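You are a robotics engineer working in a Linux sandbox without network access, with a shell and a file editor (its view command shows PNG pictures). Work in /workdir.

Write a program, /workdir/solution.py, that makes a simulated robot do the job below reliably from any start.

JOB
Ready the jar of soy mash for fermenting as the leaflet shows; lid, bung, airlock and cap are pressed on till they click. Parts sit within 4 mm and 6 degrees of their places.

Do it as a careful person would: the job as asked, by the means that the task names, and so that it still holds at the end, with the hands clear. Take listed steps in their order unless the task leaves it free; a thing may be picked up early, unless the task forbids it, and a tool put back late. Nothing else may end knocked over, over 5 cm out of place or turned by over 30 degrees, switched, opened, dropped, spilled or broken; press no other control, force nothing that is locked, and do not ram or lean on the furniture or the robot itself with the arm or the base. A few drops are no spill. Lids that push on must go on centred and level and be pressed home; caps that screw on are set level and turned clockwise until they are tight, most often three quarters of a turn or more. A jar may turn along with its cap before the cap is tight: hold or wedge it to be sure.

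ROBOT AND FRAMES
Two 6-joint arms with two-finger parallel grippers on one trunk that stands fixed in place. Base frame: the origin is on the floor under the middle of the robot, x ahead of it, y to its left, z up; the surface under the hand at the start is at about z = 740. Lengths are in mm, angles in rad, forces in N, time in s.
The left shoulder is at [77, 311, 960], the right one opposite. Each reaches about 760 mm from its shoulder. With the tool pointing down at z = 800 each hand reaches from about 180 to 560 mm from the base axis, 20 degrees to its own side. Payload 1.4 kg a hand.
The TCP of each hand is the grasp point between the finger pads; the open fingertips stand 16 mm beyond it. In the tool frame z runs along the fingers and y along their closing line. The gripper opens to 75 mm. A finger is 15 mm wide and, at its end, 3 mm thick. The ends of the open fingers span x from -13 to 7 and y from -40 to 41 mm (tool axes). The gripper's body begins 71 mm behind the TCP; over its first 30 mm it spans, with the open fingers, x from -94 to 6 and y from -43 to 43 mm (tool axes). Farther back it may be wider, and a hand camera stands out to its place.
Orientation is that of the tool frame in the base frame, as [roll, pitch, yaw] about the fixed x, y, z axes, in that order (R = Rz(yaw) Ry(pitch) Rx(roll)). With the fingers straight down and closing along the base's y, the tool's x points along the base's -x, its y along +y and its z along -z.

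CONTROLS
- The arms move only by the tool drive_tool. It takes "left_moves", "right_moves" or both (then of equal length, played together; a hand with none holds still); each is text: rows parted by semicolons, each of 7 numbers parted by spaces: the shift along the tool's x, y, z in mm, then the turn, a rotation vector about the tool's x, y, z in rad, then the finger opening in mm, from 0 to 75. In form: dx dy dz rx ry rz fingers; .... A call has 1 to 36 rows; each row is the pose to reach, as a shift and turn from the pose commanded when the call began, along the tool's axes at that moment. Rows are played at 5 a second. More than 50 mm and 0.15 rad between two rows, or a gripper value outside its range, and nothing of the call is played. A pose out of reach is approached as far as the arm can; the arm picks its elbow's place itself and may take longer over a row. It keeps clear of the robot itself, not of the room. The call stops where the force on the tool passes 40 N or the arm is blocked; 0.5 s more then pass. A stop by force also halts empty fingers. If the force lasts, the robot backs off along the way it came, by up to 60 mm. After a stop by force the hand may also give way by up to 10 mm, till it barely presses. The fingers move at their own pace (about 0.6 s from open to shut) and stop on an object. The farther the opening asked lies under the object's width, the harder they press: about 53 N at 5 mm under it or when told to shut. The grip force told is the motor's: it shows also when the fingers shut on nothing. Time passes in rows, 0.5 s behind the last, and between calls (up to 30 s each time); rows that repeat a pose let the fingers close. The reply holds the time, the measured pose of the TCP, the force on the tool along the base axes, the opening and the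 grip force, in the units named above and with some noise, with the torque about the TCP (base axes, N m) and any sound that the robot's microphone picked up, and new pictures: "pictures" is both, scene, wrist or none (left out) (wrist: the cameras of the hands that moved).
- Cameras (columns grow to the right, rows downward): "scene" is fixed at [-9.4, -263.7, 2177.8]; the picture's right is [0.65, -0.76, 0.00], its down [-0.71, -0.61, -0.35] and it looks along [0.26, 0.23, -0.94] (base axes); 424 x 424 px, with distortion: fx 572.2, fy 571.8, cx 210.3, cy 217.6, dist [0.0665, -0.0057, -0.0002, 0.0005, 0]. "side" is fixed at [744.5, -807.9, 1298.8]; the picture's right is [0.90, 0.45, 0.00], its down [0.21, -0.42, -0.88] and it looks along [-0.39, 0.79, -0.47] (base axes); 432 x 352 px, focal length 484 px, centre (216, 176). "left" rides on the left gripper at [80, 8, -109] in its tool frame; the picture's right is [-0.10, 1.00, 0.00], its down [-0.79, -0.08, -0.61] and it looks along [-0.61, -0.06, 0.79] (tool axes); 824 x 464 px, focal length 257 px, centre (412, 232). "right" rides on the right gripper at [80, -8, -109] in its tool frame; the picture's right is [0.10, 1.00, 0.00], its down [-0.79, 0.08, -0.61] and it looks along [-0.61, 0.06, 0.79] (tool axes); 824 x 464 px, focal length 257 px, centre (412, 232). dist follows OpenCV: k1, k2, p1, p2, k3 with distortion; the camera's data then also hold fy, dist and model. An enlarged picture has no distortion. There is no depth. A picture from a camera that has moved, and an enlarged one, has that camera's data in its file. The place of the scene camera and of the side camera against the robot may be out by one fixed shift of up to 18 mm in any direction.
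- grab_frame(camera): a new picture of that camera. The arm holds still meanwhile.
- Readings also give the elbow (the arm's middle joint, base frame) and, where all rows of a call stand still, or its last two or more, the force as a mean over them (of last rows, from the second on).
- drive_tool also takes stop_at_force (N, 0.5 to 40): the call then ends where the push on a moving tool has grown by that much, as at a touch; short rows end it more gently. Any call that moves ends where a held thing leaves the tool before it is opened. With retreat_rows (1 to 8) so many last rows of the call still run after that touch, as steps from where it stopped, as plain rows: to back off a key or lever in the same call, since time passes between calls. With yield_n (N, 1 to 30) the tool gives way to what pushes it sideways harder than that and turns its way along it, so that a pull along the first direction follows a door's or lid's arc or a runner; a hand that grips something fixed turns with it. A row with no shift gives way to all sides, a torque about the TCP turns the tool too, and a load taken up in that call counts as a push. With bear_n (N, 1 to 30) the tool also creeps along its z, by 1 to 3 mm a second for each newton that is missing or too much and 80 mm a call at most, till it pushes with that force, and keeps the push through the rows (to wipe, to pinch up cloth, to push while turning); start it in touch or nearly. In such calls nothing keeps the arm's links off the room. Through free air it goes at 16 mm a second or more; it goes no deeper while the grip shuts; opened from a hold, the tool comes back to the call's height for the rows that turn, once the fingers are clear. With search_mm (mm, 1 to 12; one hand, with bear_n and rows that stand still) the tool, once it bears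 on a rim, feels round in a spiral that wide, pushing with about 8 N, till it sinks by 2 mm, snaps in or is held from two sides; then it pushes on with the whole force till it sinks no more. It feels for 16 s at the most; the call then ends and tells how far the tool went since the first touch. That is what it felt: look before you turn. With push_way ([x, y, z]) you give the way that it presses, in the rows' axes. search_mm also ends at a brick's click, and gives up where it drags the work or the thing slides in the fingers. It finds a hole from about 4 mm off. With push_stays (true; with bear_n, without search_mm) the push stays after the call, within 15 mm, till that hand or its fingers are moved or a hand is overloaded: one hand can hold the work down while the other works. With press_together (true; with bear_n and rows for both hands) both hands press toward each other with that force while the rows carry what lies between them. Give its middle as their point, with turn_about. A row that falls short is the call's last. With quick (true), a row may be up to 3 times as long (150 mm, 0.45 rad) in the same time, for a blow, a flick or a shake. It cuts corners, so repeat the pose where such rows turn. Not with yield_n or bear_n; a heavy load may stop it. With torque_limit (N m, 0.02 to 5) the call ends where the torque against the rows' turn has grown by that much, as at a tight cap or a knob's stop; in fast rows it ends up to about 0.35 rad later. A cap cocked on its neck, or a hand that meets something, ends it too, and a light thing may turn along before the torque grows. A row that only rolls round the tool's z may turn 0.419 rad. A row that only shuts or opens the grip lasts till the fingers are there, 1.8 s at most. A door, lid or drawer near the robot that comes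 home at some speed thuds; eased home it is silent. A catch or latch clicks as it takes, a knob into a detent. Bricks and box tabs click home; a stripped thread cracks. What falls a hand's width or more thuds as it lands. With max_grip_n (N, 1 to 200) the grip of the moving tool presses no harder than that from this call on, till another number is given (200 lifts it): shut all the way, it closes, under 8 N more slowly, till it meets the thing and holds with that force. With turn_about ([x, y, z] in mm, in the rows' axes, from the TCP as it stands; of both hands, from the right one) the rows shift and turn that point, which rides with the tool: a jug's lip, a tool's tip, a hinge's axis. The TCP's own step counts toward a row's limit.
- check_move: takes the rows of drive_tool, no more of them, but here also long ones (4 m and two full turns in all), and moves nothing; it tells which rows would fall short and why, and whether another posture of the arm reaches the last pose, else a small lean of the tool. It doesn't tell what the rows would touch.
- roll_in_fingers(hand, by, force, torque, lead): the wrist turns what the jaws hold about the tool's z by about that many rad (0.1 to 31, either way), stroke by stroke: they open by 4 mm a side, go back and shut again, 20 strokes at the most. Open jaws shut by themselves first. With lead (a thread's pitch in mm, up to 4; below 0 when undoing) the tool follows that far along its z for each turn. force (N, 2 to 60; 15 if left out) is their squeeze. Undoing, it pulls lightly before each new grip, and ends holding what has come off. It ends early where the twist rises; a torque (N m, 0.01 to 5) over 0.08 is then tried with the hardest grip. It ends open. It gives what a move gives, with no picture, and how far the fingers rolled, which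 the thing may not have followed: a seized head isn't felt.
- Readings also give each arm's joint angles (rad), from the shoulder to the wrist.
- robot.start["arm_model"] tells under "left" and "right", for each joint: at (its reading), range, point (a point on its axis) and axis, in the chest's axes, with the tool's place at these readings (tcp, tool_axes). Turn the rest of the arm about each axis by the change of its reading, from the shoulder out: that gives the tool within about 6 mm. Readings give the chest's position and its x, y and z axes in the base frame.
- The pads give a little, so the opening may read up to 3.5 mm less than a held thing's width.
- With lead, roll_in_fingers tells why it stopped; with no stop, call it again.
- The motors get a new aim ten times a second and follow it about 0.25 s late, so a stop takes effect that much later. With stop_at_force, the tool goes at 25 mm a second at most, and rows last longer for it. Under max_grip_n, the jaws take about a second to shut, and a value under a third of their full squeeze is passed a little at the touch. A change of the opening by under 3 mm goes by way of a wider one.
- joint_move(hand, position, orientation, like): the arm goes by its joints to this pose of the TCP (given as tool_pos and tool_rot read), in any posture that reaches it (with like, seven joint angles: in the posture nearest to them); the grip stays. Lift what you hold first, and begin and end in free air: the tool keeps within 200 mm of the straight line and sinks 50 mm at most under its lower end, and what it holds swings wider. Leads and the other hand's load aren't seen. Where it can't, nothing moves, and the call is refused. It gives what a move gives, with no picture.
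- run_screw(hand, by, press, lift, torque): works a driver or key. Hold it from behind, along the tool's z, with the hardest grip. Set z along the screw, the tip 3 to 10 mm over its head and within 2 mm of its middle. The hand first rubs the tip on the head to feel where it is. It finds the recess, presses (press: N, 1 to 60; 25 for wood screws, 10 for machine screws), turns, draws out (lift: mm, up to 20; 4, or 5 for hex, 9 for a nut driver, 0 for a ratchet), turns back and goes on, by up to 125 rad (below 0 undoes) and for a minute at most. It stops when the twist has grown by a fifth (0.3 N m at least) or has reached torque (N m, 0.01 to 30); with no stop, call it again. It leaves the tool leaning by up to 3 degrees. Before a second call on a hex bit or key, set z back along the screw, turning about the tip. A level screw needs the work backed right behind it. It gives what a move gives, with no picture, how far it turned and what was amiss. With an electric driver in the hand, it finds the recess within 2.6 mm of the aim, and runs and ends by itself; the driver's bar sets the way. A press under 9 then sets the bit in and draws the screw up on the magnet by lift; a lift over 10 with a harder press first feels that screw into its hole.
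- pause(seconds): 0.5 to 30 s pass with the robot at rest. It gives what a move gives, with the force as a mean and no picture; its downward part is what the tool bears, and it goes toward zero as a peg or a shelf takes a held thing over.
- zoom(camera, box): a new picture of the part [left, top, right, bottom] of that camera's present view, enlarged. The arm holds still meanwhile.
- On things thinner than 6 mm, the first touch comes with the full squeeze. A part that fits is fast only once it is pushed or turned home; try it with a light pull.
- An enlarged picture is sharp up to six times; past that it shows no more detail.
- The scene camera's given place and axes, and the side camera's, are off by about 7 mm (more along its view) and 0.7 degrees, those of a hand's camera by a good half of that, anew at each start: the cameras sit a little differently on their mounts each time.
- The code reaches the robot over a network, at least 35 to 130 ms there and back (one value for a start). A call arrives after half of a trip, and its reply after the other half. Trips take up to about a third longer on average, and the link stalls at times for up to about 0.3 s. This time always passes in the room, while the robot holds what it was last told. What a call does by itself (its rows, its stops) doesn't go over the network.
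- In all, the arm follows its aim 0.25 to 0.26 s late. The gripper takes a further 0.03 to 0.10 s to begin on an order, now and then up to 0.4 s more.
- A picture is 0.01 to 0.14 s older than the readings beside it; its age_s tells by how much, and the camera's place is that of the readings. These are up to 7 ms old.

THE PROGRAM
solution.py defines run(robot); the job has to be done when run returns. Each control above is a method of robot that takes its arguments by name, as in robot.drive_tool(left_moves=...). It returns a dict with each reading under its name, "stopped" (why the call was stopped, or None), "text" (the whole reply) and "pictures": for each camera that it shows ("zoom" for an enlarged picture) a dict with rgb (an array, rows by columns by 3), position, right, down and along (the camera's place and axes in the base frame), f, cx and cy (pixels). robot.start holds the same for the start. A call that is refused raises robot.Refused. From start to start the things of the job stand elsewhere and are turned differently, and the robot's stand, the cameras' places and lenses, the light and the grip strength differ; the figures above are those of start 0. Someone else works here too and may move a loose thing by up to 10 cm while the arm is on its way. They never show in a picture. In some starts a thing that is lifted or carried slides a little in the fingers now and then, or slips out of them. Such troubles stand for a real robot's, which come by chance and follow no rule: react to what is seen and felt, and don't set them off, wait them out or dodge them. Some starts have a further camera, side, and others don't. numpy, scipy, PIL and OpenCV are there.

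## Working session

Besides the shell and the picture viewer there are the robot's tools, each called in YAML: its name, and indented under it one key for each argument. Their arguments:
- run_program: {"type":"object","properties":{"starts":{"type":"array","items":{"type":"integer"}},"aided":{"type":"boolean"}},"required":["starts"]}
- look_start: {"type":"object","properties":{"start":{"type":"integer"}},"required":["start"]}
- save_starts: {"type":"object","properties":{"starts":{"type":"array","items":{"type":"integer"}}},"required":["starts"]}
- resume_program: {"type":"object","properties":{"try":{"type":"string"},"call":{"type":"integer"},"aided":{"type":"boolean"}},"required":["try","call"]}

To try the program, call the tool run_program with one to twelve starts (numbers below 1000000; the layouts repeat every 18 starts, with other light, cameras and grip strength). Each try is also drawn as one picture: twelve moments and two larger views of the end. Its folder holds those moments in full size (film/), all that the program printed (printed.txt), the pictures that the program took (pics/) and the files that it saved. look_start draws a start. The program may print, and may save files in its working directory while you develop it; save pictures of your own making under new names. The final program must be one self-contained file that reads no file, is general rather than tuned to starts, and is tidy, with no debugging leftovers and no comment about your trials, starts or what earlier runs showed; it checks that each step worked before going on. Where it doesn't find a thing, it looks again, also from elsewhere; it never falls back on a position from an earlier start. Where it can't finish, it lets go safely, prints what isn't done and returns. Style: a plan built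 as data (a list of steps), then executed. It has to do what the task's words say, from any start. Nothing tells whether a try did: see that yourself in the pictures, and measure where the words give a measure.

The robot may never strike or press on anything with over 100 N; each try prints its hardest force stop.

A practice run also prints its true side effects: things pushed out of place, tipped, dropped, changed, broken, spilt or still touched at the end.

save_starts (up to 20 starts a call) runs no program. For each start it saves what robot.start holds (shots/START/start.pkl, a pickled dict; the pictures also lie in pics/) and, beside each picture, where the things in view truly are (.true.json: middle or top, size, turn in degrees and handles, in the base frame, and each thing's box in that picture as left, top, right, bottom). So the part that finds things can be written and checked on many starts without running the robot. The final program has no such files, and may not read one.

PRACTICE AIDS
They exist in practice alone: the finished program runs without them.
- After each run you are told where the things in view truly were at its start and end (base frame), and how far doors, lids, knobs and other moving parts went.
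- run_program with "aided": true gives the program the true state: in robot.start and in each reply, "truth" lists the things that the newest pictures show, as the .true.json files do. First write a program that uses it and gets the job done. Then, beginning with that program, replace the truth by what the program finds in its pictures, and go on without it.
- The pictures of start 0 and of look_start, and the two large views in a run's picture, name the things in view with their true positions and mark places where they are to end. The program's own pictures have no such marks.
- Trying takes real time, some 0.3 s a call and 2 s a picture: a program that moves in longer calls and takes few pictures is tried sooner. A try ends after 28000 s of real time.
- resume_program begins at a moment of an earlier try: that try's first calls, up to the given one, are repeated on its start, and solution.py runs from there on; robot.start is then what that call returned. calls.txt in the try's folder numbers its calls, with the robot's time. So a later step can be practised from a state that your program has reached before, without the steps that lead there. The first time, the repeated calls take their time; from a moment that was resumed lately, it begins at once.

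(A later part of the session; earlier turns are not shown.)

```bash
cd /workdir && ls && wc -l src/*.py && cat src/0*.py src/10_geometry.py src/20_vision.py 2>/dev/null
```

```text
__pycache__
ba.py
build.py
dev.py
dev_solution.py
dimfit.py
dims.py
ev.sh
fits004.pkl
hooks.py
kin.py
ld.py
load.py
main.py
mont.py
old
pics
plot.py
runs
sh.py
shapes.py
shots
solution.py
src
start0
t1.py
t10.py
t11.py
t12.py
t13.py
t14.py
t15.py
t16.py
t17.py
t18.py
t2.py
t3.py
t4.py
t5.py
t6.py
t7.py
t8.py
t9.py
tr.sh
truths.py
vis.py
xp.py
  196 src/10_geometry.py
  328 src/20_vision.py
  105 src/25_shapes.py
   66 src/30_cameras.py
   73 src/35_world.py
  175 src/40_survey.py
  212 src/50_arm.py
  243 src/60_bench.py
  135 src/70_planning.py
  231 src/80_work.py
   23 src/90_run.py
 1787 total
"""Readies the jar of soy mash for fermenting, part by part, as its leaflet shows.

Every part is a body of revolution, so its pose is measured by fitting its outline to a picture.
The same sightings calibrate arms and cameras. Lengths are in mm, angles in rad, forces in N.
"""
import contextlib
import itertools
from dataclasses import dataclass

import cv2
import numpy as np
from scipy.ndimage import gaussian_filter1d
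from scipy.spatial import cKDTree
from scipy.spatial.transform import Rotation

UP = np.array([0.0, 0.0, 1.0])
DEGREE = np.pi / 180
TABLE = 740.0


class Setback(Exception):
    """An attempt at a step did not work out."""


# ---------------------------------------------------------------------------------- geometry

def length(vector):
    return np.linalg.norm(vector, axis=-1)


def unit(vector):
    return vector / np.maximum(length(vector), 1e-12)[..., None]


def skew(v):
    return np.array([[0, -v[2], v[1]], [v[2], 0, -v[0]], [-v[1], v[0], 0]])


def turn(vector):
    """The rotation matrix of a rotation vector."""
    return cv2.Rodrigues(np.array(vector, float))[0]


def turn_vector(matrix):
    return Rotation.from_matrix(matrix).as_rotvec()


def angle_about(axis, start, end):
    return np.arctan2(axis @ skew(start) @ end, start @ end - (start @ axis) * (end @ axis))


def swing(start, end):
    """The rotation vector of the shortest turn from one direction to another."""
    normal = skew(start) @ end
    if length(normal) < 1e-9:
        return np.zeros(3) if start @ end > 0 else np.pi * unit(np.cross(start, [0.6, 0.8, 0.0]))
    return unit(normal) * np.arctan2(length(normal), start @ end)


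def heading(angle):
    return np.stack([np.cos(angle), np.sin(angle), 0.0 * angle], -1)


class Pose:
    """A rigid frame. A part's frame has its origin at its foot and its z along its axis."""

    def __init__(self, position, rotation=np.eye(3)):
        self.position = np.array(position, float)
        self.rotation = rotation

    @staticmethod
    def along(position, axis):
        return Pose(position, turn(swing(UP, axis)))

    @property
    def axis(self):
        return self.rotation[:, 2]

    @property
    def tilt(self):
        return length(swing(UP, self.axis))

    def __mul__(self, other):
        return Pose(self.outward(other.position), self.rotation @ other.rotation)

    def inverse(self):
        return Pose(-self.position @ self.rotation, self.rotation.T)

    def outward(self, points):
        return np.asarray(points) @ self.rotation.T + self.position

    def inward(self, points):
        return (points - self.position) @ self.rotation

    def at(self, height):
        return self.position + height * self.axis

    def moved(self, shift, spin=(0, 0, 0)):
        return Pose(self.position + shift, turn(spin) @ self.rotation)

    def step_to(self, other):
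        """The shift and the rotation vector that lead to another pose."""
        return np.r_[other.position - self.position, turn_vector(other.rotation @ self.rotation.T)]

    def carried(self, start, end):
        """This pose, moved along with a part that goes from one pose to another without spinning."""
        rotation = turn(swing(start.axis, end.axis))
        return Pose(end.position + rotation @ (self.position - start.position), rotation @ self.rotation)

    def toward(self, other, share):
        step = share * self.step_to(other)
        return self.moved(step[:3], step[3:])


def tool_rotation(azimuth, pitch):
    """The tool pointing down, then raised by pitch toward the azimuth; its jaws close level."""
    return turn(azimuth * UP) @ turn([0, -pitch, 0]) @ np.diag([-1.0, 1.0, -1.0])


class Chain:
    """The kinematics of one arm, as the robot describes them."""

    JOINTS = [0, 1, 3, 4, 5, 6]
    WEIGHTS = np.array([1, 1, 1, 200, 200, 200.0])

    def __init__(self, start, side):
        model = start["arm_model"][side]
        chest = np.array(start["chest position"])
        self.rest = np.array(model["at"])[self.JOINTS]
        self.limits = np.array(model["range"])[self.JOINTS].T
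        self.points = np.array(model["point"])[self.JOINTS] + chest
        self.axes = unit(np.array(model["axis"])[self.JOINTS])
        self.tool = Pose(model["tcp"] + chest, Rotation.from_matrix(np.transpose(model["tool_axes"])).as_matrix())

    def lay_out(self, joints):
        """The tool's pose, and each joint's axis with a point on it."""
        rotation, shift = np.eye(3), np.zeros(3)
        axes, points = np.empty((6, 3)), np.empty((6, 3))
        for i, angle in enumerate(joints - self.rest):
            axes[i], points[i] = rotation @ self.axes[i], rotation @ self.points[i] + shift
            rotation = rotation @ turn(self.axes[i] * angle)
            shift = points[i] - rotation @ self.points[i]
        return Pose(shift, rotation) * self.tool, axes, points

    def forward(self, joints, point=np.zeros(3)):
        """The tool's pose, and the Jacobian of a point that rides with it."""
        tool, axes, points = self.lay_out(joints)
        return tool, np.vstack([np.cross(axes, tool.outward(point) - points).T, axes.T])

    def links(self, joints):
        """Points along the arm, from the shoulder to the hand."""
        points = self.lay_out(joints)[2][[1, 2, 3, 5]]
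        return np.linspace(points[:-1], points[1:], 9).reshape(-1, 3)

    def inverse(self, goal, joints):
        """The joint angles nearest to a tool pose, and by how much they miss it."""
        for _ in range(40):
            tool, jacobian = self.forward(joints)
            miss = tool.step_to(goal) * self.WEIGHTS
            jacobian = jacobian * self.WEIGHTS[:, None]
            step = np.linalg.solve(jacobian.T @ jacobian + 30 * np.eye(6), jacobian.T @ miss)
            moved = np.clip(joints + step * min(1, 0.4 / max(abs(step).max(), 1e-9)), *self.limits)
            if abs(moved - joints).max() < 2e-5:
                break
            joints = moved
        return joints, length(miss)

    def solve(self, goal):
        """The joint angles for a tool pose with the elbow up, in closed form; None if it is out of reach."""
        (waist, hinge, _, _, yaw, roll), points = self.axes, self.points
        wrist = points[5] + roll * ((points[4] - points[5]) @ roll)
        target = goal.outward(self.tool.inward(wrist)) - points[0]
        swivel = angle_about(waist, wrist - points[0], target)
        back = turn(-swivel * waist)
        rotation = back @ goal.rotation @ self.tool.rotation.T
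        pointing = rotation @ roll
        across = unit(skew(hinge) @ pointing) * np.sign(yaw @ skew(hinge) @ roll)
        pitch = angle_about(hinge, yaw, across)
        pitched = turn(pitch * hinge)
        upper, fore = points[2] - points[1], points[3] - points[2]
        span = back @ target + points[0] - pitched @ (wrist - points[3]) - points[1]
        cosine = (span @ span - upper @ upper - fore @ fore) / (2 * length(upper) * length(fore))
        if abs(cosine) > 1:
            return None
        elbow = np.arccos(cosine) - angle_about(hinge, upper, fore)
        shoulder = angle_about(hinge, upper + turn(elbow * hinge) @ fore, span)
        joints = self.rest + [swivel, shoulder, elbow, pitch - shoulder - elbow,
                              angle_about(across, pitched @ roll, pointing), angle_about(pointing, across, rotation @ yaw)]
        return (joints + np.pi) % (2 * np.pi) - np.pi

    def within(self, joints, margin):
        return np.clip(joints, self.limits[0] + margin, self.limits[1] - margin)

    def spare(self, joints):
        """How far each joint is from its limits; the elbow must stay somewhat bent."""
        return np.minimum(joints - self.limits[0] - [0, 0, 0.45, 0, 0, 0], self.limits[1] - joints)
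# ---------------------------------------------------------------------------------- shapes and pictures

class Shape:
    """A body of revolution, given by closed outlines of (radius, height), each counter-clockwise."""

    CELL, AROUND = 0.25, 30

    def __init__(self, *outlines):
        self.outlines = [np.array(outline, float) for outline in outlines]
        self.corners = np.vstack(self.outlines)
        self.radius, self.height = self.corners.max(0)
        self.middle = (self.corners[:, 1].min() + self.height) / 2
        self.size = np.hypot(self.radius, self.height - self.middle)
        empty = np.ones((np.array([self.height + 2 * self.AROUND, self.radius + self.AROUND]) / self.CELL).astype(int), np.uint8)
        for outline in self.outlines:
            cv2.fillPoly(empty, [np.round((outline + [0, self.AROUND]) / self.CELL * 16).astype(np.int32)], 0, shift=4)
        outside, inside = (cv2.distanceTransform(mask, cv2.DIST_L2, 5) for mask in (empty, 1 - empty))
        self.distances = (outside - inside + 1 - empty) * self.CELL
        rows, columns = np.nonzero(1 - empty)
        chosen = np.searchsorted(np.cumsum(columns), np.linspace(0.01, 0.99, 70) * columns.sum())
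        self.filling = (columns[chosen, None] * self.CELL * heading(np.arange(70) * 2.4)
                        + (rows[chosen, None] * self.CELL - self.AROUND) * UP)
        self.skin = np.vstack([radius * heading(np.arange(16) * np.pi / 8) + height * UP for radius, height in self.corners])

    def distance(self, points):
        """How far points in the body's frame lie outside it."""
        radius, height = np.hypot(points[..., 0], points[..., 1]), points[..., 2]
        column = np.minimum(radius / self.CELL + 0.5, self.distances.shape[1] - 1)
        row = np.clip((height + self.AROUND) / self.CELL + 0.5, 0, self.distances.shape[0] - 1)
        at_least = np.maximum(radius - self.radius, abs(height - self.height / 2) - self.height / 2)
        return np.maximum(self.distances[row.astype(int), column.astype(int)], at_least)

    def lowest(self, pose):
        """The body's lowest point."""
        downhill = unit(pose.axis[2] * pose.axis - UP)
        points = pose.position + self.corners @ np.array([downhill, pose.axis])
        return points[points[:, 2].argmin()]

    def hides(self, eye, points):
        """Which points this body hides from an eye; all in the body's frame."""
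        way, to_middle = unit(eye - points), self.middle * UP - points
        nearest = (to_middle * way).sum(1)
        near = (length(to_middle - way * nearest[:, None]) < self.size) & (nearest > -self.size)
        first = np.maximum(nearest[near] - self.size, 0.8)
        along = first[:, None] + (nearest[near] + self.size - first)[:, None] * np.linspace(0, 1, 70) ** 1.6
        near[near] = (self.distance(points[near, None] + way[near, None] * along[..., None]) < -0.1).any(1)
        return near

    def edges(self, eye, spacing):
        """Points on the edges that an eye sees, their directions, and whether they are contours or mere creases."""
        eye_radius, eye_angle = np.hypot(eye[0], eye[1]), np.arctan2(eye[1], eye[0])
        found = []
        for outline in self.outlines:
            sides = np.roll(outline, -1, 0) - outline
            normals = unit(sides[:, ::-1] * [1, -1])
            for i, (radius, height) in enumerate(outline):
                if radius == 0:
                    continue
                angle = np.linspace(0, 2 * np.pi, max(16, int(2 * np.pi * radius / spacing)), endpoint=False)
                to_eye = np.c_[eye_radius * np.cos(angle - eye_angle) - radius, np.full_like(angle, eye[2] - height)]
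                before, after = to_eye @ normals[i - 1] > 0, to_eye @ normals[i] > 0
                cos, sin, zero = np.cos(angle), np.sin(angle), 0 * angle
                circle = np.c_[radius * cos, radius * sin, height + zero, -sin, cos, zero, before ^ after]
                found.append(circle[before | after])
                if normals[i, 0] < 0.2 or length(sides[i]) < 1.9:
                    continue
                grazing = (radius - normals[i, 1] / normals[i, 0] * (eye[2] - height)) / max(eye_radius, 1e-6)
                if abs(grazing) < 0.98:
                    count = max(1, int(length(sides[i]) / spacing))
                    line = outline[i] + (np.arange(count)[:, None] + 0.5) / count * sides[i]
                    for angle in eye_angle + np.arccos(grazing) * np.array([1, -1]):
                        plane = np.array([heading(angle), UP])
                        found.append(np.c_[line @ plane, np.tile(unit(sides[i]) @ plane, (count, 1)), np.ones(count)])
        found = np.vstack(found)
        found = found[~self.hides(eye, found[:, :3])]
        return found[:, :3], found[:, 3:6], found[:, 6] > 0


class Box:
    """A block about its frame's origin."""

    def __init__(self, *sides):
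        self.half = np.array(sides) / 2
        self.size = length(self.half)

    def distance(self, points):
        beyond = abs(points) - self.half
        return length(np.maximum(beyond, 0)) + np.minimum(beyond.max(-1), 0)


class Cloud:
    """A body known by points on it that lie some 20 mm apart."""

    def __init__(self, points):
        self.tree = cKDTree(points)

    def distance(self, points):
        return self.tree.query(points, distance_upper_bound=100)[0].clip(max=100) - 10


class Fingers:
    """The two fingers at some opening, as wedges in the tool's frame."""

    FACES = np.array([[1, 0, 0], [0, 0, 1], [0, 0, -1], [-1, 0, 1.1], [0, -1, 0], [0, 1, 0.3]])

    def __init__(self, opening):
        self.opening = opening

    def section(self, side, back):
        """The four corners of one finger's cross-section, so far back from its tip."""
        return np.array([[x, side * (self.opening / 2 + y), 16 - back]
                         for x in (6, -2 - 0.95 * back) for y in (0, 3 + 0.27 * back)])

    def hides(self, eye, points):
        """Which points lie behind a finger, or close enough to it to be confused with its edge."""
        bounds = np.array([7.5, 17.5, 80, 21.5, 1 - self.opening / 2, 9.3 + self.opening / 2])
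        hidden = np.zeros(len(points), bool)
        for mirror in ([1, 1, 1], [1, -1, 1]):
            faces = self.FACES * mirror
            rate = (points - eye) @ faces.T
            share = (bounds - faces @ eye) / np.where(rate == 0, 1e-9, rate)
            hidden |= np.where(rate < 0, share, 0).max(1) < np.where(rate >= 0, share, 1).min(1).clip(max=1)
        return hidden


class View:
    """A picture with its camera's best known pose, and the (body, pose) pairs that may hide things in it."""

    def __init__(self, picture, rig, posture=None):
        self.rgb = np.asarray(picture["rgb"])
        self.size = np.array(self.rgb.shape[1::-1])
        self.focal = picture["f"]
        self.centre = np.array([picture["cx"], picture["cy"]]) - 0.5
        self.rig, self.posture = rig, posture
        self.values, self.spread = np.zeros(6), rig.UNSTEADINESS
        self.pose = rig.camera(posture)[0]
        self.screens = []

    def project(self, points):
        local = self.pose.inward(points)
        depth = np.maximum(local[..., 2], 1e-3)
        return local[..., :2] / depth[..., None] * self.focal + self.centre, depth

    def ray(self, pixels):
        """The directions of pixels, scaled to a depth of one."""
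        flat = (np.asarray(pixels) - self.centre) / self.focal
        return np.concatenate([flat, np.ones_like(flat[..., :1])], -1) @ self.pose.rotation.T

    def at_height(self, pixels, height):
        ray = self.ray(pixels)
        return self.pose.position + ray * ((height - self.pose.position[2]) / ray[..., 2])[..., None]

    def grain(self, point):
        """The size of a pixel at a point."""
        return max(self.project(point)[1], 30) / self.focal

    def sample(self, pixels):
        grid = pixels.reshape(len(pixels), -1, 2).astype(np.float32)
        colours = cv2.remap(self.rgb, grid, None, cv2.INTER_LINEAR, borderMode=cv2.BORDER_REPLICATE)
        return colours.reshape(pixels.shape[:-1] + (3,)).astype(np.float32)

    def shows(self, points):
        pixels, depth = self.project(points)
        shown = (pixels > 3).all(1) & (pixels < self.size - 4).all(1) & (depth > 20)
        for body, pose in self.screens:
            shown[shown] = ~body.hides(pose.inward(self.pose.position), pose.inward(points[shown]))
        return shown

    def edges(self, shape, pose, spacing):
        """A body's edges in this picture: their points, pixels, normals and weights."""
        step = max(spacing * self.grain(pose.at(shape.middle)), shape.radius / 25)
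        points, tangents, contour = shape.edges(pose.inward(self.pose.position), step)
        points = pose.outward(points)
        shown = self.shows(points)
        points, tangents = points[shown], tangents[shown] @ pose.rotation.T
        pixels, depth = self.project(points)
        along = self.project(points + 0.1 * tangents)[0] - pixels
        weights = np.minimum(length(along) * depth / (0.1 * self.focal), 1) * np.where(contour[shown], 1, 0.3)
        return points, pixels, unit(along)[:, ::-1] * [-1, 1], weights

    def nearest_edges(self, pixels, normals, reach):
        """How far along each normal the picture's most likely edge lies, and how clear that is (0 to 1)."""
        pace = max(0.5, reach / 12)
        across = np.arange(-int(reach / pace) - 4, int(reach / pace) + 5) * pace
        along = np.linspace(-1, 1, 5)[:, None] * max(2, reach / 4) * (normals[:, None, ::-1] * [1, -1])
        profiles = self.sample((pixels[:, None] + across[:, None] * normals[:, None])[:, :, None] + along[:, None])
        blur = max(0.9 / pace, 1.0)
        contrast = length(gaussian_filter1d(profiles.mean(2), blur, axis=1, order=1)) * blur * 2.5
        left, peak, right = contrast[:, :-2], contrast[:, 1:-1], contrast[:, 2:]
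        offsets = across[1:-1] + pace * np.clip(0.5 * (left - right) / np.minimum(left - 2 * peak + right, -1e-6), -0.5, 0.5)
        clarity = ((peak >= left) & (peak > right) & (abs(offsets) <= reach)) * peak ** 2 / (peak ** 2 + 20 ** 2)
        best = np.arange(len(pixels)), np.argmax(clarity * np.sqrt(peak) * np.exp(-1.4 * (offsets / reach) ** 2), 1)
        return offsets[best], clarity[best]


@dataclass
class Match:
    """A body's pose as one picture shows it, its covariance (shift, turn), and the share of its edges that agree."""

    pose: Pose
    covariance: np.ndarray
    quality: float


NO_MATCH = Match(Pose(np.zeros(3)), np.eye(6), 0.0)


def misfit(pose, other):
    """The shift and the swing of the axis that lead from one pose of a part to another."""
    return np.r_[other.position - pose.position, swing(pose.axis, other.axis)]


def fit_edges(view, shape, start, depth, tilt):
    """Refines a body's pose until its edges lie on those of the picture; it starts right to about a depth and a tilt."""
    pose, grain = start, view.grain(start.at(shape.middle))
    prior = np.diag(np.r_[[20.0] * 3, [tilt] * 3] ** -2)
    prior[:3, :3] += np.outer(*[unit(start.at(shape.middle) - view.pose.position) / depth] * 2)
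    widest = np.clip(0.05 * shape.size / grain + 1 / grain, 4, 20)
    for reach in (*np.geomspace(widest, 2.5, 5), 2.5):
        points, pixels, normals, weights = view.edges(shape, pose, 3)
        if weights.sum() < 8:
            return NO_MATCH
        offsets, clarity = view.nearest_edges(pixels, normals, reach)
        middle = pose.at(shape.middle)
        slant = (normals * (pixels - view.centre)).sum(1) / view.focal
        gradient = (np.c_[normals, -slant] * (view.focal / view.project(points)[1])[:, None]) @ view.pose.rotation.T
        jacobian = np.c_[gradient, np.cross(points - middle, gradient)]
        pull, step = np.r_[start.at(shape.middle) - middle, swing(pose.axis, start.axis)], np.zeros(6)
        for scale in np.array([2, 1.4, 1, 1]) * reach / 3:
            trust = weights * clarity / (1 + ((offsets - jacobian @ step) / scale) ** 2) ** 2
            trust *= min(1, 15 / max(trust.sum(), 1e-6)) / (reach / 6) ** 2
            normal = jacobian.T @ (jacobian * trust[:, None])
            step = np.linalg.solve(normal + prior, jacobian.T @ (trust * offsets) + prior @ pull)
        axis = turn(step[3:]) @ pose.axis
        pose = Pose.along(middle + step[:3] - shape.middle * axis, axis)
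    agree = (abs(offsets - jacobian @ step) < 1.1) * np.minimum(clarity / 0.15, 1)
    to_foot = np.block([[np.eye(3), skew(shape.middle * axis)], [np.zeros((3, 3)), np.eye(3)]])
    covariance = to_foot @ np.linalg.inv(normal + np.diag(np.r_[[50.0] * 3, [1.0] * 3] ** -2)) @ to_foot.T
    mistaken_size = (middle - view.pose.position) * (0.008 + (0.4 * grain + 0.05) / shape.radius)
    covariance[:3, :3] += np.outer(mistaken_size, mistaken_size)
    return Match(pose, covariance, weights @ agree / (weights.sum() + 3))


def slide_outlines(view, shape, poses, radius, likeness=None):
    """Slides each pose's outline over the picture, up to a radius; gives (score, best place) for each.

    A likeness map, if given, tells for each pixel how well its colour suits the body.
    """
    middle = poses[0].at(shape.middle)
    grain = view.grain(middle)
    shrink = min(1.0, 45 * grain / max(shape.size, 22))
    room = int(radius / grain * shrink) + 1
    half = int(2.2 * shape.size / grain * shrink) + room + 2
    corner = view.project(middle)[0] * shrink - half
    smooth = cv2.GaussianBlur(view.rgb, (0, 0), 0.45 / shrink) if shrink < 0.8 else view.rgb

    def cut(picture):
        return cv2.warpAffine(picture, np.c_[np.eye(2) * shrink, -corner], (2 * half + 1,) * 2, borderMode=cv2.BORDER_REPLICATE)

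    def windows(pixels):
        cells = np.clip(np.round(pixels * shrink - corner).astype(int) - room, 0, 2 * (half - room))
        return [np.s_[y:y + 2 * room + 1, x:x + 2 * room + 1] for x, y in cells]

    patch = cv2.GaussianBlur(cut(smooth).astype(np.float32), (0, 0), 0.9)
    suits = None if likeness is None else cut(likeness)
    dx, dy = cv2.Sobel(patch, -1, 1, 0) / 8, cv2.Sobel(patch, -1, 0, 1) / 8
    xx, yy, xy = (dx * dx).sum(2), (dy * dy).sum(2), (dx * dy).sum(2)
    cosines, sines = (cv2.GaussianBlur(part / (xx + yy + 4 ** 2), (0, 0), 0.8) for part in (xx - yy, 2 * xy))
    results = []
    for pose in poses:
        _, pixels, normals, weights = view.edges(shape, pose, 2.5 / shrink)
        score = np.zeros((2 * room + 1,) * 2, np.float32)
        for window, (nx, ny), weight in zip(windows(pixels), normals.tolist(), weights.tolist()):
            score += weight * (nx * nx - ny * ny) * cosines[window] + weight * 2 * nx * ny * sines[window]
        if suits is not None:
            score *= np.mean([suits[window] for window in windows(view.project(pose.outward(shape.filling))[0])], 0)
        shift = np.array(np.unravel_index(score.argmax(), score.shape)[::-1]) - room
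        pixel, depth = view.project(pose.at(shape.middle))
        place = view.pose.position + view.ray(pixel + shift / shrink) * depth
        results.append((score.max() / (weights.sum() + 8), pose.moved(place - pose.at(shape.middle))))
    return results


def leanings(shape, pose, angle, count=8):
    """A pose leant by an angle toward all sides, about the body's middle."""
    axes = [pose.rotation @ (heading(side) * np.sin(angle) + UP * np.cos(angle))
            for side in np.linspace(0, 2 * np.pi, count, endpoint=False)]
    return [Pose.along(pose.at(shape.middle) - shape.middle * axis, axis) for axis in axes]


def find_shape(view, shape, guess, radius, depth, tilt):
    """Looks for a body within a radius of a guess whose depth and tilt have these standard deviations."""
    outward = guess.at(shape.middle) - view.pose.position
    depths = int(min(2.5 * depth / length(outward), 0.16) / 0.04)
    poses = [guess]
    for ring in range(1, min(int(tilt / (3.5 * DEGREE)), 3) + 1):
        poses += leanings(shape, guess, ring * 8 * DEGREE, 6 * ring)
    poses = [pose.moved(outward * 0.04 * k) for pose in poses for k in sorted(range(-depths, depths + 1), key=abs)]
    ranked = sorted(slide_outlines(view, shape, poses, radius), key=lambda result: -result[0])
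    starts = [pose for _, pose in ranked[:3]] + [guess] * (len(poses) > 1)
    matches = [fit_edges(view, shape, pose, max(depth, 2), max(tilt, 1.5 * DEGREE)) for pose in starts]
    return max(matches, key=lambda match: match.quality)


def find_fingertips(view, tool, opening):
    """By how much the camera must shift to see the fingertips where the picture has them, or None."""
    shade = np.log(view.rgb.mean(2, dtype=np.float32) + 20)
    normal, moment = np.zeros((3, 3)), np.zeros(3)
    for side in (1, -1):
        corners = tool.outward(np.vstack([Fingers(opening).section(side, back) for back in (0, 9, 20)]))
        pixels, tip = view.project(corners)[0], corners[:2].mean(0)
        rim = int(1.2 / view.grain(tip)) + 1
        low, high = (pixels[:8].min(0) - rim).astype(int), (pixels[:8].max(0) + rim).astype(int)
        inside = np.zeros((high - low)[::-1], np.uint8)
        cv2.fillConvexPoly(inside, np.round(cv2.convexHull((pixels - low).astype(np.float32)) * 16).astype(np.int32), 1, shift=4)
        disc = cv2.getStructuringElement(cv2.MORPH_ELLIPSE, (2 * rim + 1,) * 2)
        within, around = inside - cv2.erode(inside, disc), cv2.dilate(inside, disc) - inside
        contrast = cv2.matchTemplate(shade, (around / around.sum() - within / within.sum()).astype(np.float32), cv2.TM_CCORR)
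        rows, columns = np.indices(contrast.shape)
        contrast[np.hypot(columns - low[0], rows - low[1]) * view.grain(tip) > 12] = 0
        _, best, _, place = cv2.minMaxLoc(contrast)
        if best < 0.3:
            return None
        ray = unit(view.ray(view.project(tip)[0] + place - low))
        across = np.eye(3) - np.outer(ray, ray)
        normal, moment = normal + across, moment + across @ (tip - view.pose.position)
    shift = np.linalg.solve(normal, moment)
    return shift if length(shift) < 20 else None
```

```bash
cd /workdir && cat src/25_shapes.py src/30_cameras.py src/35_world.py
```

```text
# ---------------------------------------------------------------------------------- the things and the plan

def tube(inner, outer, low, high):
    return [(inner, low), (outer, low), (outer, high), (inner, high)]


@dataclass
class Colour:
    """A colour against the table's: the logarithms of red to green, blue to green and brightness."""

    mean: tuple
    spread: tuple

    def likeness(self, tints):
        return (1 / (1 + (((tints - np.float32(self.mean)) / np.float32(self.spread)) ** 2).sum(-1) ** 2))


@dataclass
class Site:
    """Where the fingers take a part: at a height on its axis, or so far aside of it; and how wide it is there."""

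    height: float
    width: float
    aside: float = 0.0
    cost: float = 0.0


@dataclass(eq=False)
class Thing:
    """A thing on the table; rests lists the tilts, in degrees, at which it can lie there."""

    name: str
    shape: Shape
    colour: Colour
    weight: float = 0.0
    sites: tuple = ()
    rests: tuple = (0,)
    clear: bool = False


@dataclass
class Step:
    """Puts a part on the axis of its base. The heights are those of the part's foot over the base's foot."""

    part: Thing
    base: Thing
    entry: float  # where it could first touch
    seat: float  # where it is home
    slide: float = 0.0  # how far above its seat it may be let go
    span: float = None  # for a part that clicks home: the opening of the fingers that press on it

    @property
    def clicks(self):
        return self.span is not None

    @property
    def depth(self):
        """How far the part must be led in."""
        return self.entry - self.seat - self.slide


CLOTH = Colour((0, 0, -0.05), (0.06, 0.06, 0.6))
WOOD = Colour((0.19, -0.14, 0.15), (0.14, 0.12, 0.4))
WHITE = Colour((0.14, 0.08, 0.3), (0.09, 0.09, 0.35))
BROWN = Colour((0.5, -0.35, -0.6), (0.3, 0.25, 0.5))
GREY = Colour((0.155, 0.025, -0.03), (0.07, 0.06, 0.3))

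JAR = Thing("jar", Shape(tube(53.2, 54, 63, 73), tube(0, 49.7, 4.5, 67.5)), Colour((0.38, -0.13, -0.4), (0.3, 0.25, 0.5)))
GLASS = Shape([(0, 0), (54, 0), (54, 100.5), (46.5, 100.5), (46.5, 120), (43, 120), (43, 67.5), (0, 67.5)])
TOWER = Shape(tube(0, 30, -70, 22))  # the room left round the capped airlock, which a light knock unlatches
SLEEVE = Thing("sleeve", Shape(tube(2.8, 8, 10, 75.5)), Colour((0.1, 0.05, 0.1), (0.15, 0.12, 0.6)))
SLEEVE_OFFSET = 79.2
LOW_POST = Thing("low post", Shape(tube(5, 12, 0, 20)), BROWN)
HIGH_POST = Thing("high post", Shape(tube(3, 10, 0, 40)), BROWN)
PLATE = Thing("pressing plate", Shape([(0, 0), (39.5, 0), (41.5, 2), (41.5, 5), (6, 5), (6, 46), (5, 47), (0, 47)]),
              WHITE, 0.36, (Site(39, 12),))
WEIGHTS = [Thing(name, Shape([(6.9, 0), (27, 0), (27, 16), (7.9, 16), (6.9, 15)]), GREY, 0.77, (Site(15, 54),))
           for name in ("first weight", "second weight")]
RING = Thing("sealing ring", Shape([(49, 0), (53.8, 0), (53.8, 9), (48, 9), (48, 1)]),
             Colour((0.75, -0.53, -0.4), (0.3, 0.22, 0.5)), 0.2, (Site(11.5, 6, 51), Site(11.5, 6, -51)))
LID = Thing("lid", Shape([(10.3, 10), (47.5, 10), (47.5, 0), (52.5, 0), (52.5, 14), (25, 14), (25, 30), (11.1, 30), (10.3, 29.2)]),
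            WHITE, 0.85, (Site(25, 50),))
BUNG = Thing("bung", Shape([(4.9, 0), (9.2, 0), (10, 0.8), (10, 11), (15, 11), (15, 22), (5.5, 22), (4.9, 21.4)]),
             Colour((0.14, 0.08, -1.4), (0.15, 0.15, 0.7)), 0.1, (Site(21.5, 30), Site(17, 30, cost=1)), (0, 90, 180))
AIRLOCK = Thing("airlock", Shape([(0, 0), (3.35, 0), (4.55, 1.2), (4.55, 20.6), (17, 20.6), (17, 66), (14, 66), (14, 24), (0, 24)]),
                Colour((0.07, 0.09, -0.08), (0.09, 0.07, 0.35)), 0.18, (Site(50, 34), Site(42, 34, cost=1)), (0, 90, 180), clear=True)
FLOAT = Thing("float", Shape([(0, 0), (11, 0), (11, 27), (10, 28), (0, 28)]),
              Colour((-0.55, -0.4, -0.1), (0.38, 0.25, 0.6)), 0.05, (Site(25, 22), Site(17, 22, cost=1)), (0, 90))
CAP = Thing("cap", Shape([(0, 10), (17.5, 10), (17.5, 0), (21, 0), (21, 13), (20, 14), (0, 14)]),
            Colour((1.15, -0.08, -0.9), (0.55, 0.25, 0.7)), 0.1, (Site(11.5, 42), Site(7, 42, cost=1)), (0, 90, 180))
THERMOMETER = Thing("thermometer", Shape([(0, 0), (1, 0), (2.5, 3.5), (2.5, 54), (15, 54), (16, 55), (16, 66.2), (15, 67.2), (0, 67.2)]),
                    Colour((0.14, 0.05, -0.1), (0.09, 0.1, 0.9)), 0.25, (Site(60.5, 32), Site(40, 5, cost=2), Site(28, 5, cost=3)), (90, 180))

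PLAN = [
    Step(PLATE, JAR, entry=120, seat=67.5, slide=6),
    Step(WEIGHTS[0], PLATE, entry=47, seat=5, slide=28),
    Step(WEIGHTS[1], PLATE, entry=47, seat=21, slide=16),
    Step(RING, JAR, entry=120, seat=100.5, slide=19),
    Step(LID, JAR, entry=120, seat=110, slide=2, span=30),
    Step(BUNG, LID, entry=30, seat=20, slide=4, span=16),
    Step(AIRLOCK, BUNG, entry=22, seat=2, slide=8, span=28),
    Step(FLOAT, AIRLOCK, entry=66, seat=30, slide=30),
    Step(CAP, AIRLOCK, entry=66, seat=56, slide=5, span=0),
    Step(THERMOMETER, SLEEVE, entry=75.5, seat=21.5, slide=36),
]
# ---------------------------------------------------------------------------------- calibration

def stated_pose(picture):
    axes = np.transpose([picture["right"], picture["down"], picture["along"]])
    return Pose(picture["position"], Rotation.from_matrix(axes).as_matrix())


class FixedRig:
    """A fixed camera. Its unknowns are a shift and a turn against its stated pose."""

    UNSTEADINESS = np.r_[[0.3] * 3, [0.02 * DEGREE] * 3]

    def __init__(self, picture):
        self.stated = stated_pose(picture)
        self.usual = np.zeros(6)
        self.spread = np.r_[[12.0] * 3, [0.6 * DEGREE] * 3]
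        self.values = self.usual.copy()

    def camera(self, _posture):
        """The camera's true pose, and how that changes with the unknowns."""
        return self.stated.moved(self.values[:3], self.values[3:]), np.eye(6)


class ArmRig:
    """An arm with its camera. Its unknowns are each joint's zero, sag and play, and the camera's seat.

    A posture is a pair: the joint angles as read, and the way (+1 or -1) that each joint moved last.
    """

    UNSTEADINESS = np.r_[[0.7] * 3, [0.25 * DEGREE] * 3]

    def __init__(self, start, side):
        self.chain = Chain(start, side)
        tool = Pose(start[side + "_tool_pos"], Rotation.from_euler("xyz", start[side + "_tool_rot"]).as_matrix())
        self.rough_seat = tool.inverse() * stated_pose(start["pictures"][side])
        zero, zero_spread = np.zeros(6), np.array([0.5, 0.4, 0.4, 2.2, 2.2, 2.2]) * DEGREE
        sag, sag_spread = np.array([0, 1.2, 1.2, 2, 2, 0]) * 1e-5, np.array([0.01, 0.6, 0.6, 2, 2, 0.01]) * 1e-5
        play, play_spread = np.array([2, 0, 0, 0, 0, 0]) * 1e-3, np.array([1, 0.5, 0.5, 1, 1.5, 1.5]) * 1e-3
        self.usual = np.r_[zero, sag, play, np.zeros(6)]
        self.spread = np.r_[zero_spread, sag_spread, play_spread, [0.5] * 3, [0.3 * DEGREE] * 3]
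        self.values = self.usual.copy()

    @property
    def seat(self):
        return Pose(self.values[18:21], turn(self.values[21:])) * self.rough_seat

    def errors(self, joints, ways):
        """The matrix that takes zeros, sags and plays to what the joints truly have beyond their readings."""
        levers = -self.chain.forward(joints)[1][2]
        return np.hstack([np.eye(6), np.diag(levers), -np.diag(ways)])

    def true_joints(self, joints, ways):
        return joints + self.errors(joints, ways) @ self.values[:18]

    def read_joints(self, true_joints, ways):
        guess = true_joints - self.values[:6]
        return true_joints - self.errors(guess, ways) @ self.values[:18]

    def camera(self, posture):
        """The camera's true pose, and how that changes with the unknowns."""
        errors = self.errors(*posture)
        tool, jacobian = self.chain.forward(posture[0] + errors @ self.values[:18])
        camera = tool * self.seat
        effect = np.hstack([jacobian @ errors, np.kron(np.eye(2), tool.rotation)])
        effect[:3] -= skew(camera.position - tool.position) @ effect[3:]
        return camera, effect
class Landmark:
    """A body at rest, with what was believed of its pose before any picture measured it."""

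    def __init__(self, pose, sideways=20.0, height=5.0, tilt=0.3):
        self.pose = self.belief = pose
        self.spread = np.array([sideways, sideways, height, tilt, tilt, tilt])


class Calibration:
    """Estimates the rigs' unknowns, each picture's own error and the landmarks' poses from all sightings."""

    def __init__(self, rigs):
        self.rigs, self.landmarks, self.sightings = rigs, [], {}
        self.adjust()

    @staticmethod
    def sensitivity(camera, effect, landmark):
        """How a landmark's pose before a camera changes with the rig's, the picture's and its own unknowns."""
        lever = np.eye(6)
        lever[:3, 3:] = -skew(landmark.pose.position - camera.position)
        return np.hstack([-lever @ effect, -lever, np.eye(6)])

    def uncertainty(self, view, landmark):
        """The covariance of a landmark's pose as the camera of a view would see it."""
        owners = view.rig, view, landmark
        covariance = np.diag(np.concatenate([owner.spread for owner in owners]) ** 2)
        known = np.concatenate([[owner in self.slots] * len(owner.spread) for owner in owners])
        columns = np.concatenate([self.slots[owner] for owner in owners if owner in self.slots])
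        covariance[np.ix_(known, known)] = self.covariance[np.ix_(columns, columns)]
        jacobian = self.sensitivity(*view.rig.camera(view.posture), landmark)
        return jacobian @ covariance @ jacobian.T

    def surprise(self, view, landmark, match):
        """The squared distance of a match from a landmark, in standard deviations."""
        error = misfit(landmark.pose, match.pose)
        return error @ np.linalg.solve(self.uncertainty(view, landmark) + match.covariance, error)

    def add(self, view, landmark, match):
        if landmark not in self.landmarks:
            self.landmarks.append(landmark)
        to_camera = np.kron(np.eye(2), view.pose.rotation.T)
        whitening = np.linalg.inv(np.linalg.cholesky(to_camera @ match.covariance @ to_camera.T))
        self.sightings.setdefault(view, []).append((landmark, view.pose.inverse() * match.pose, whitening))

    def adjust(self):
        """Three Gauss-Newton steps, the later ones distrusting sightings that do not fit."""
        owners = [*self.rigs, *self.sightings, *self.landmarks]
        ends = np.cumsum([len(owner.spread) for owner in owners])
        self.slots = {owner: np.arange(end - len(owner.spread), end) for owner, end in zip(owners, ends)}
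        spread = np.concatenate([owner.spread for owner in owners])
        for leniency in (1e4, 50.0, 20.0):
            pull = ([rig.usual - rig.values for rig in self.rigs] + [-view.values for view in self.sightings]
                    + [misfit(mark.pose, mark.belief) for mark in self.landmarks])
            normal, gradient = np.eye(len(spread)), np.concatenate(pull) / spread
            for view, sightings in self.sightings.items():
                camera, effect = view.rig.camera(view.posture)
                camera = camera.moved(view.values[:3], view.values[3:])
                to_camera = np.kron(np.eye(2), camera.rotation.T)
                for landmark, seen, whitening in sightings:
                    columns = np.concatenate([self.slots[owner] for owner in (view.rig, view, landmark)])
                    error = whitening @ to_camera @ misfit(landmark.pose, camera * seen)
                    jacobian = whitening @ to_camera @ self.sensitivity(camera, effect, landmark) * spread[columns]
                    trust = 1 / (1 + error @ error / leniency)
                    normal[np.ix_(columns, columns)] += trust * jacobian.T @ jacobian
                    gradient[columns] += trust * jacobian.T @ error
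            step = np.linalg.solve(normal, gradient) * spread
            for owner in [*self.rigs, *self.sightings]:
                owner.values = owner.values + step[self.slots[owner]]
            for landmark in self.landmarks:
                landmark.pose = landmark.pose.moved(*step[self.slots[landmark]].reshape(2, 3))
        self.covariance = np.linalg.inv(normal) * np.outer(spread, spread)
        for view in self.sightings:
            view.pose = view.rig.camera(view.posture)[0].moved(view.values[:3], view.values[3:])
```

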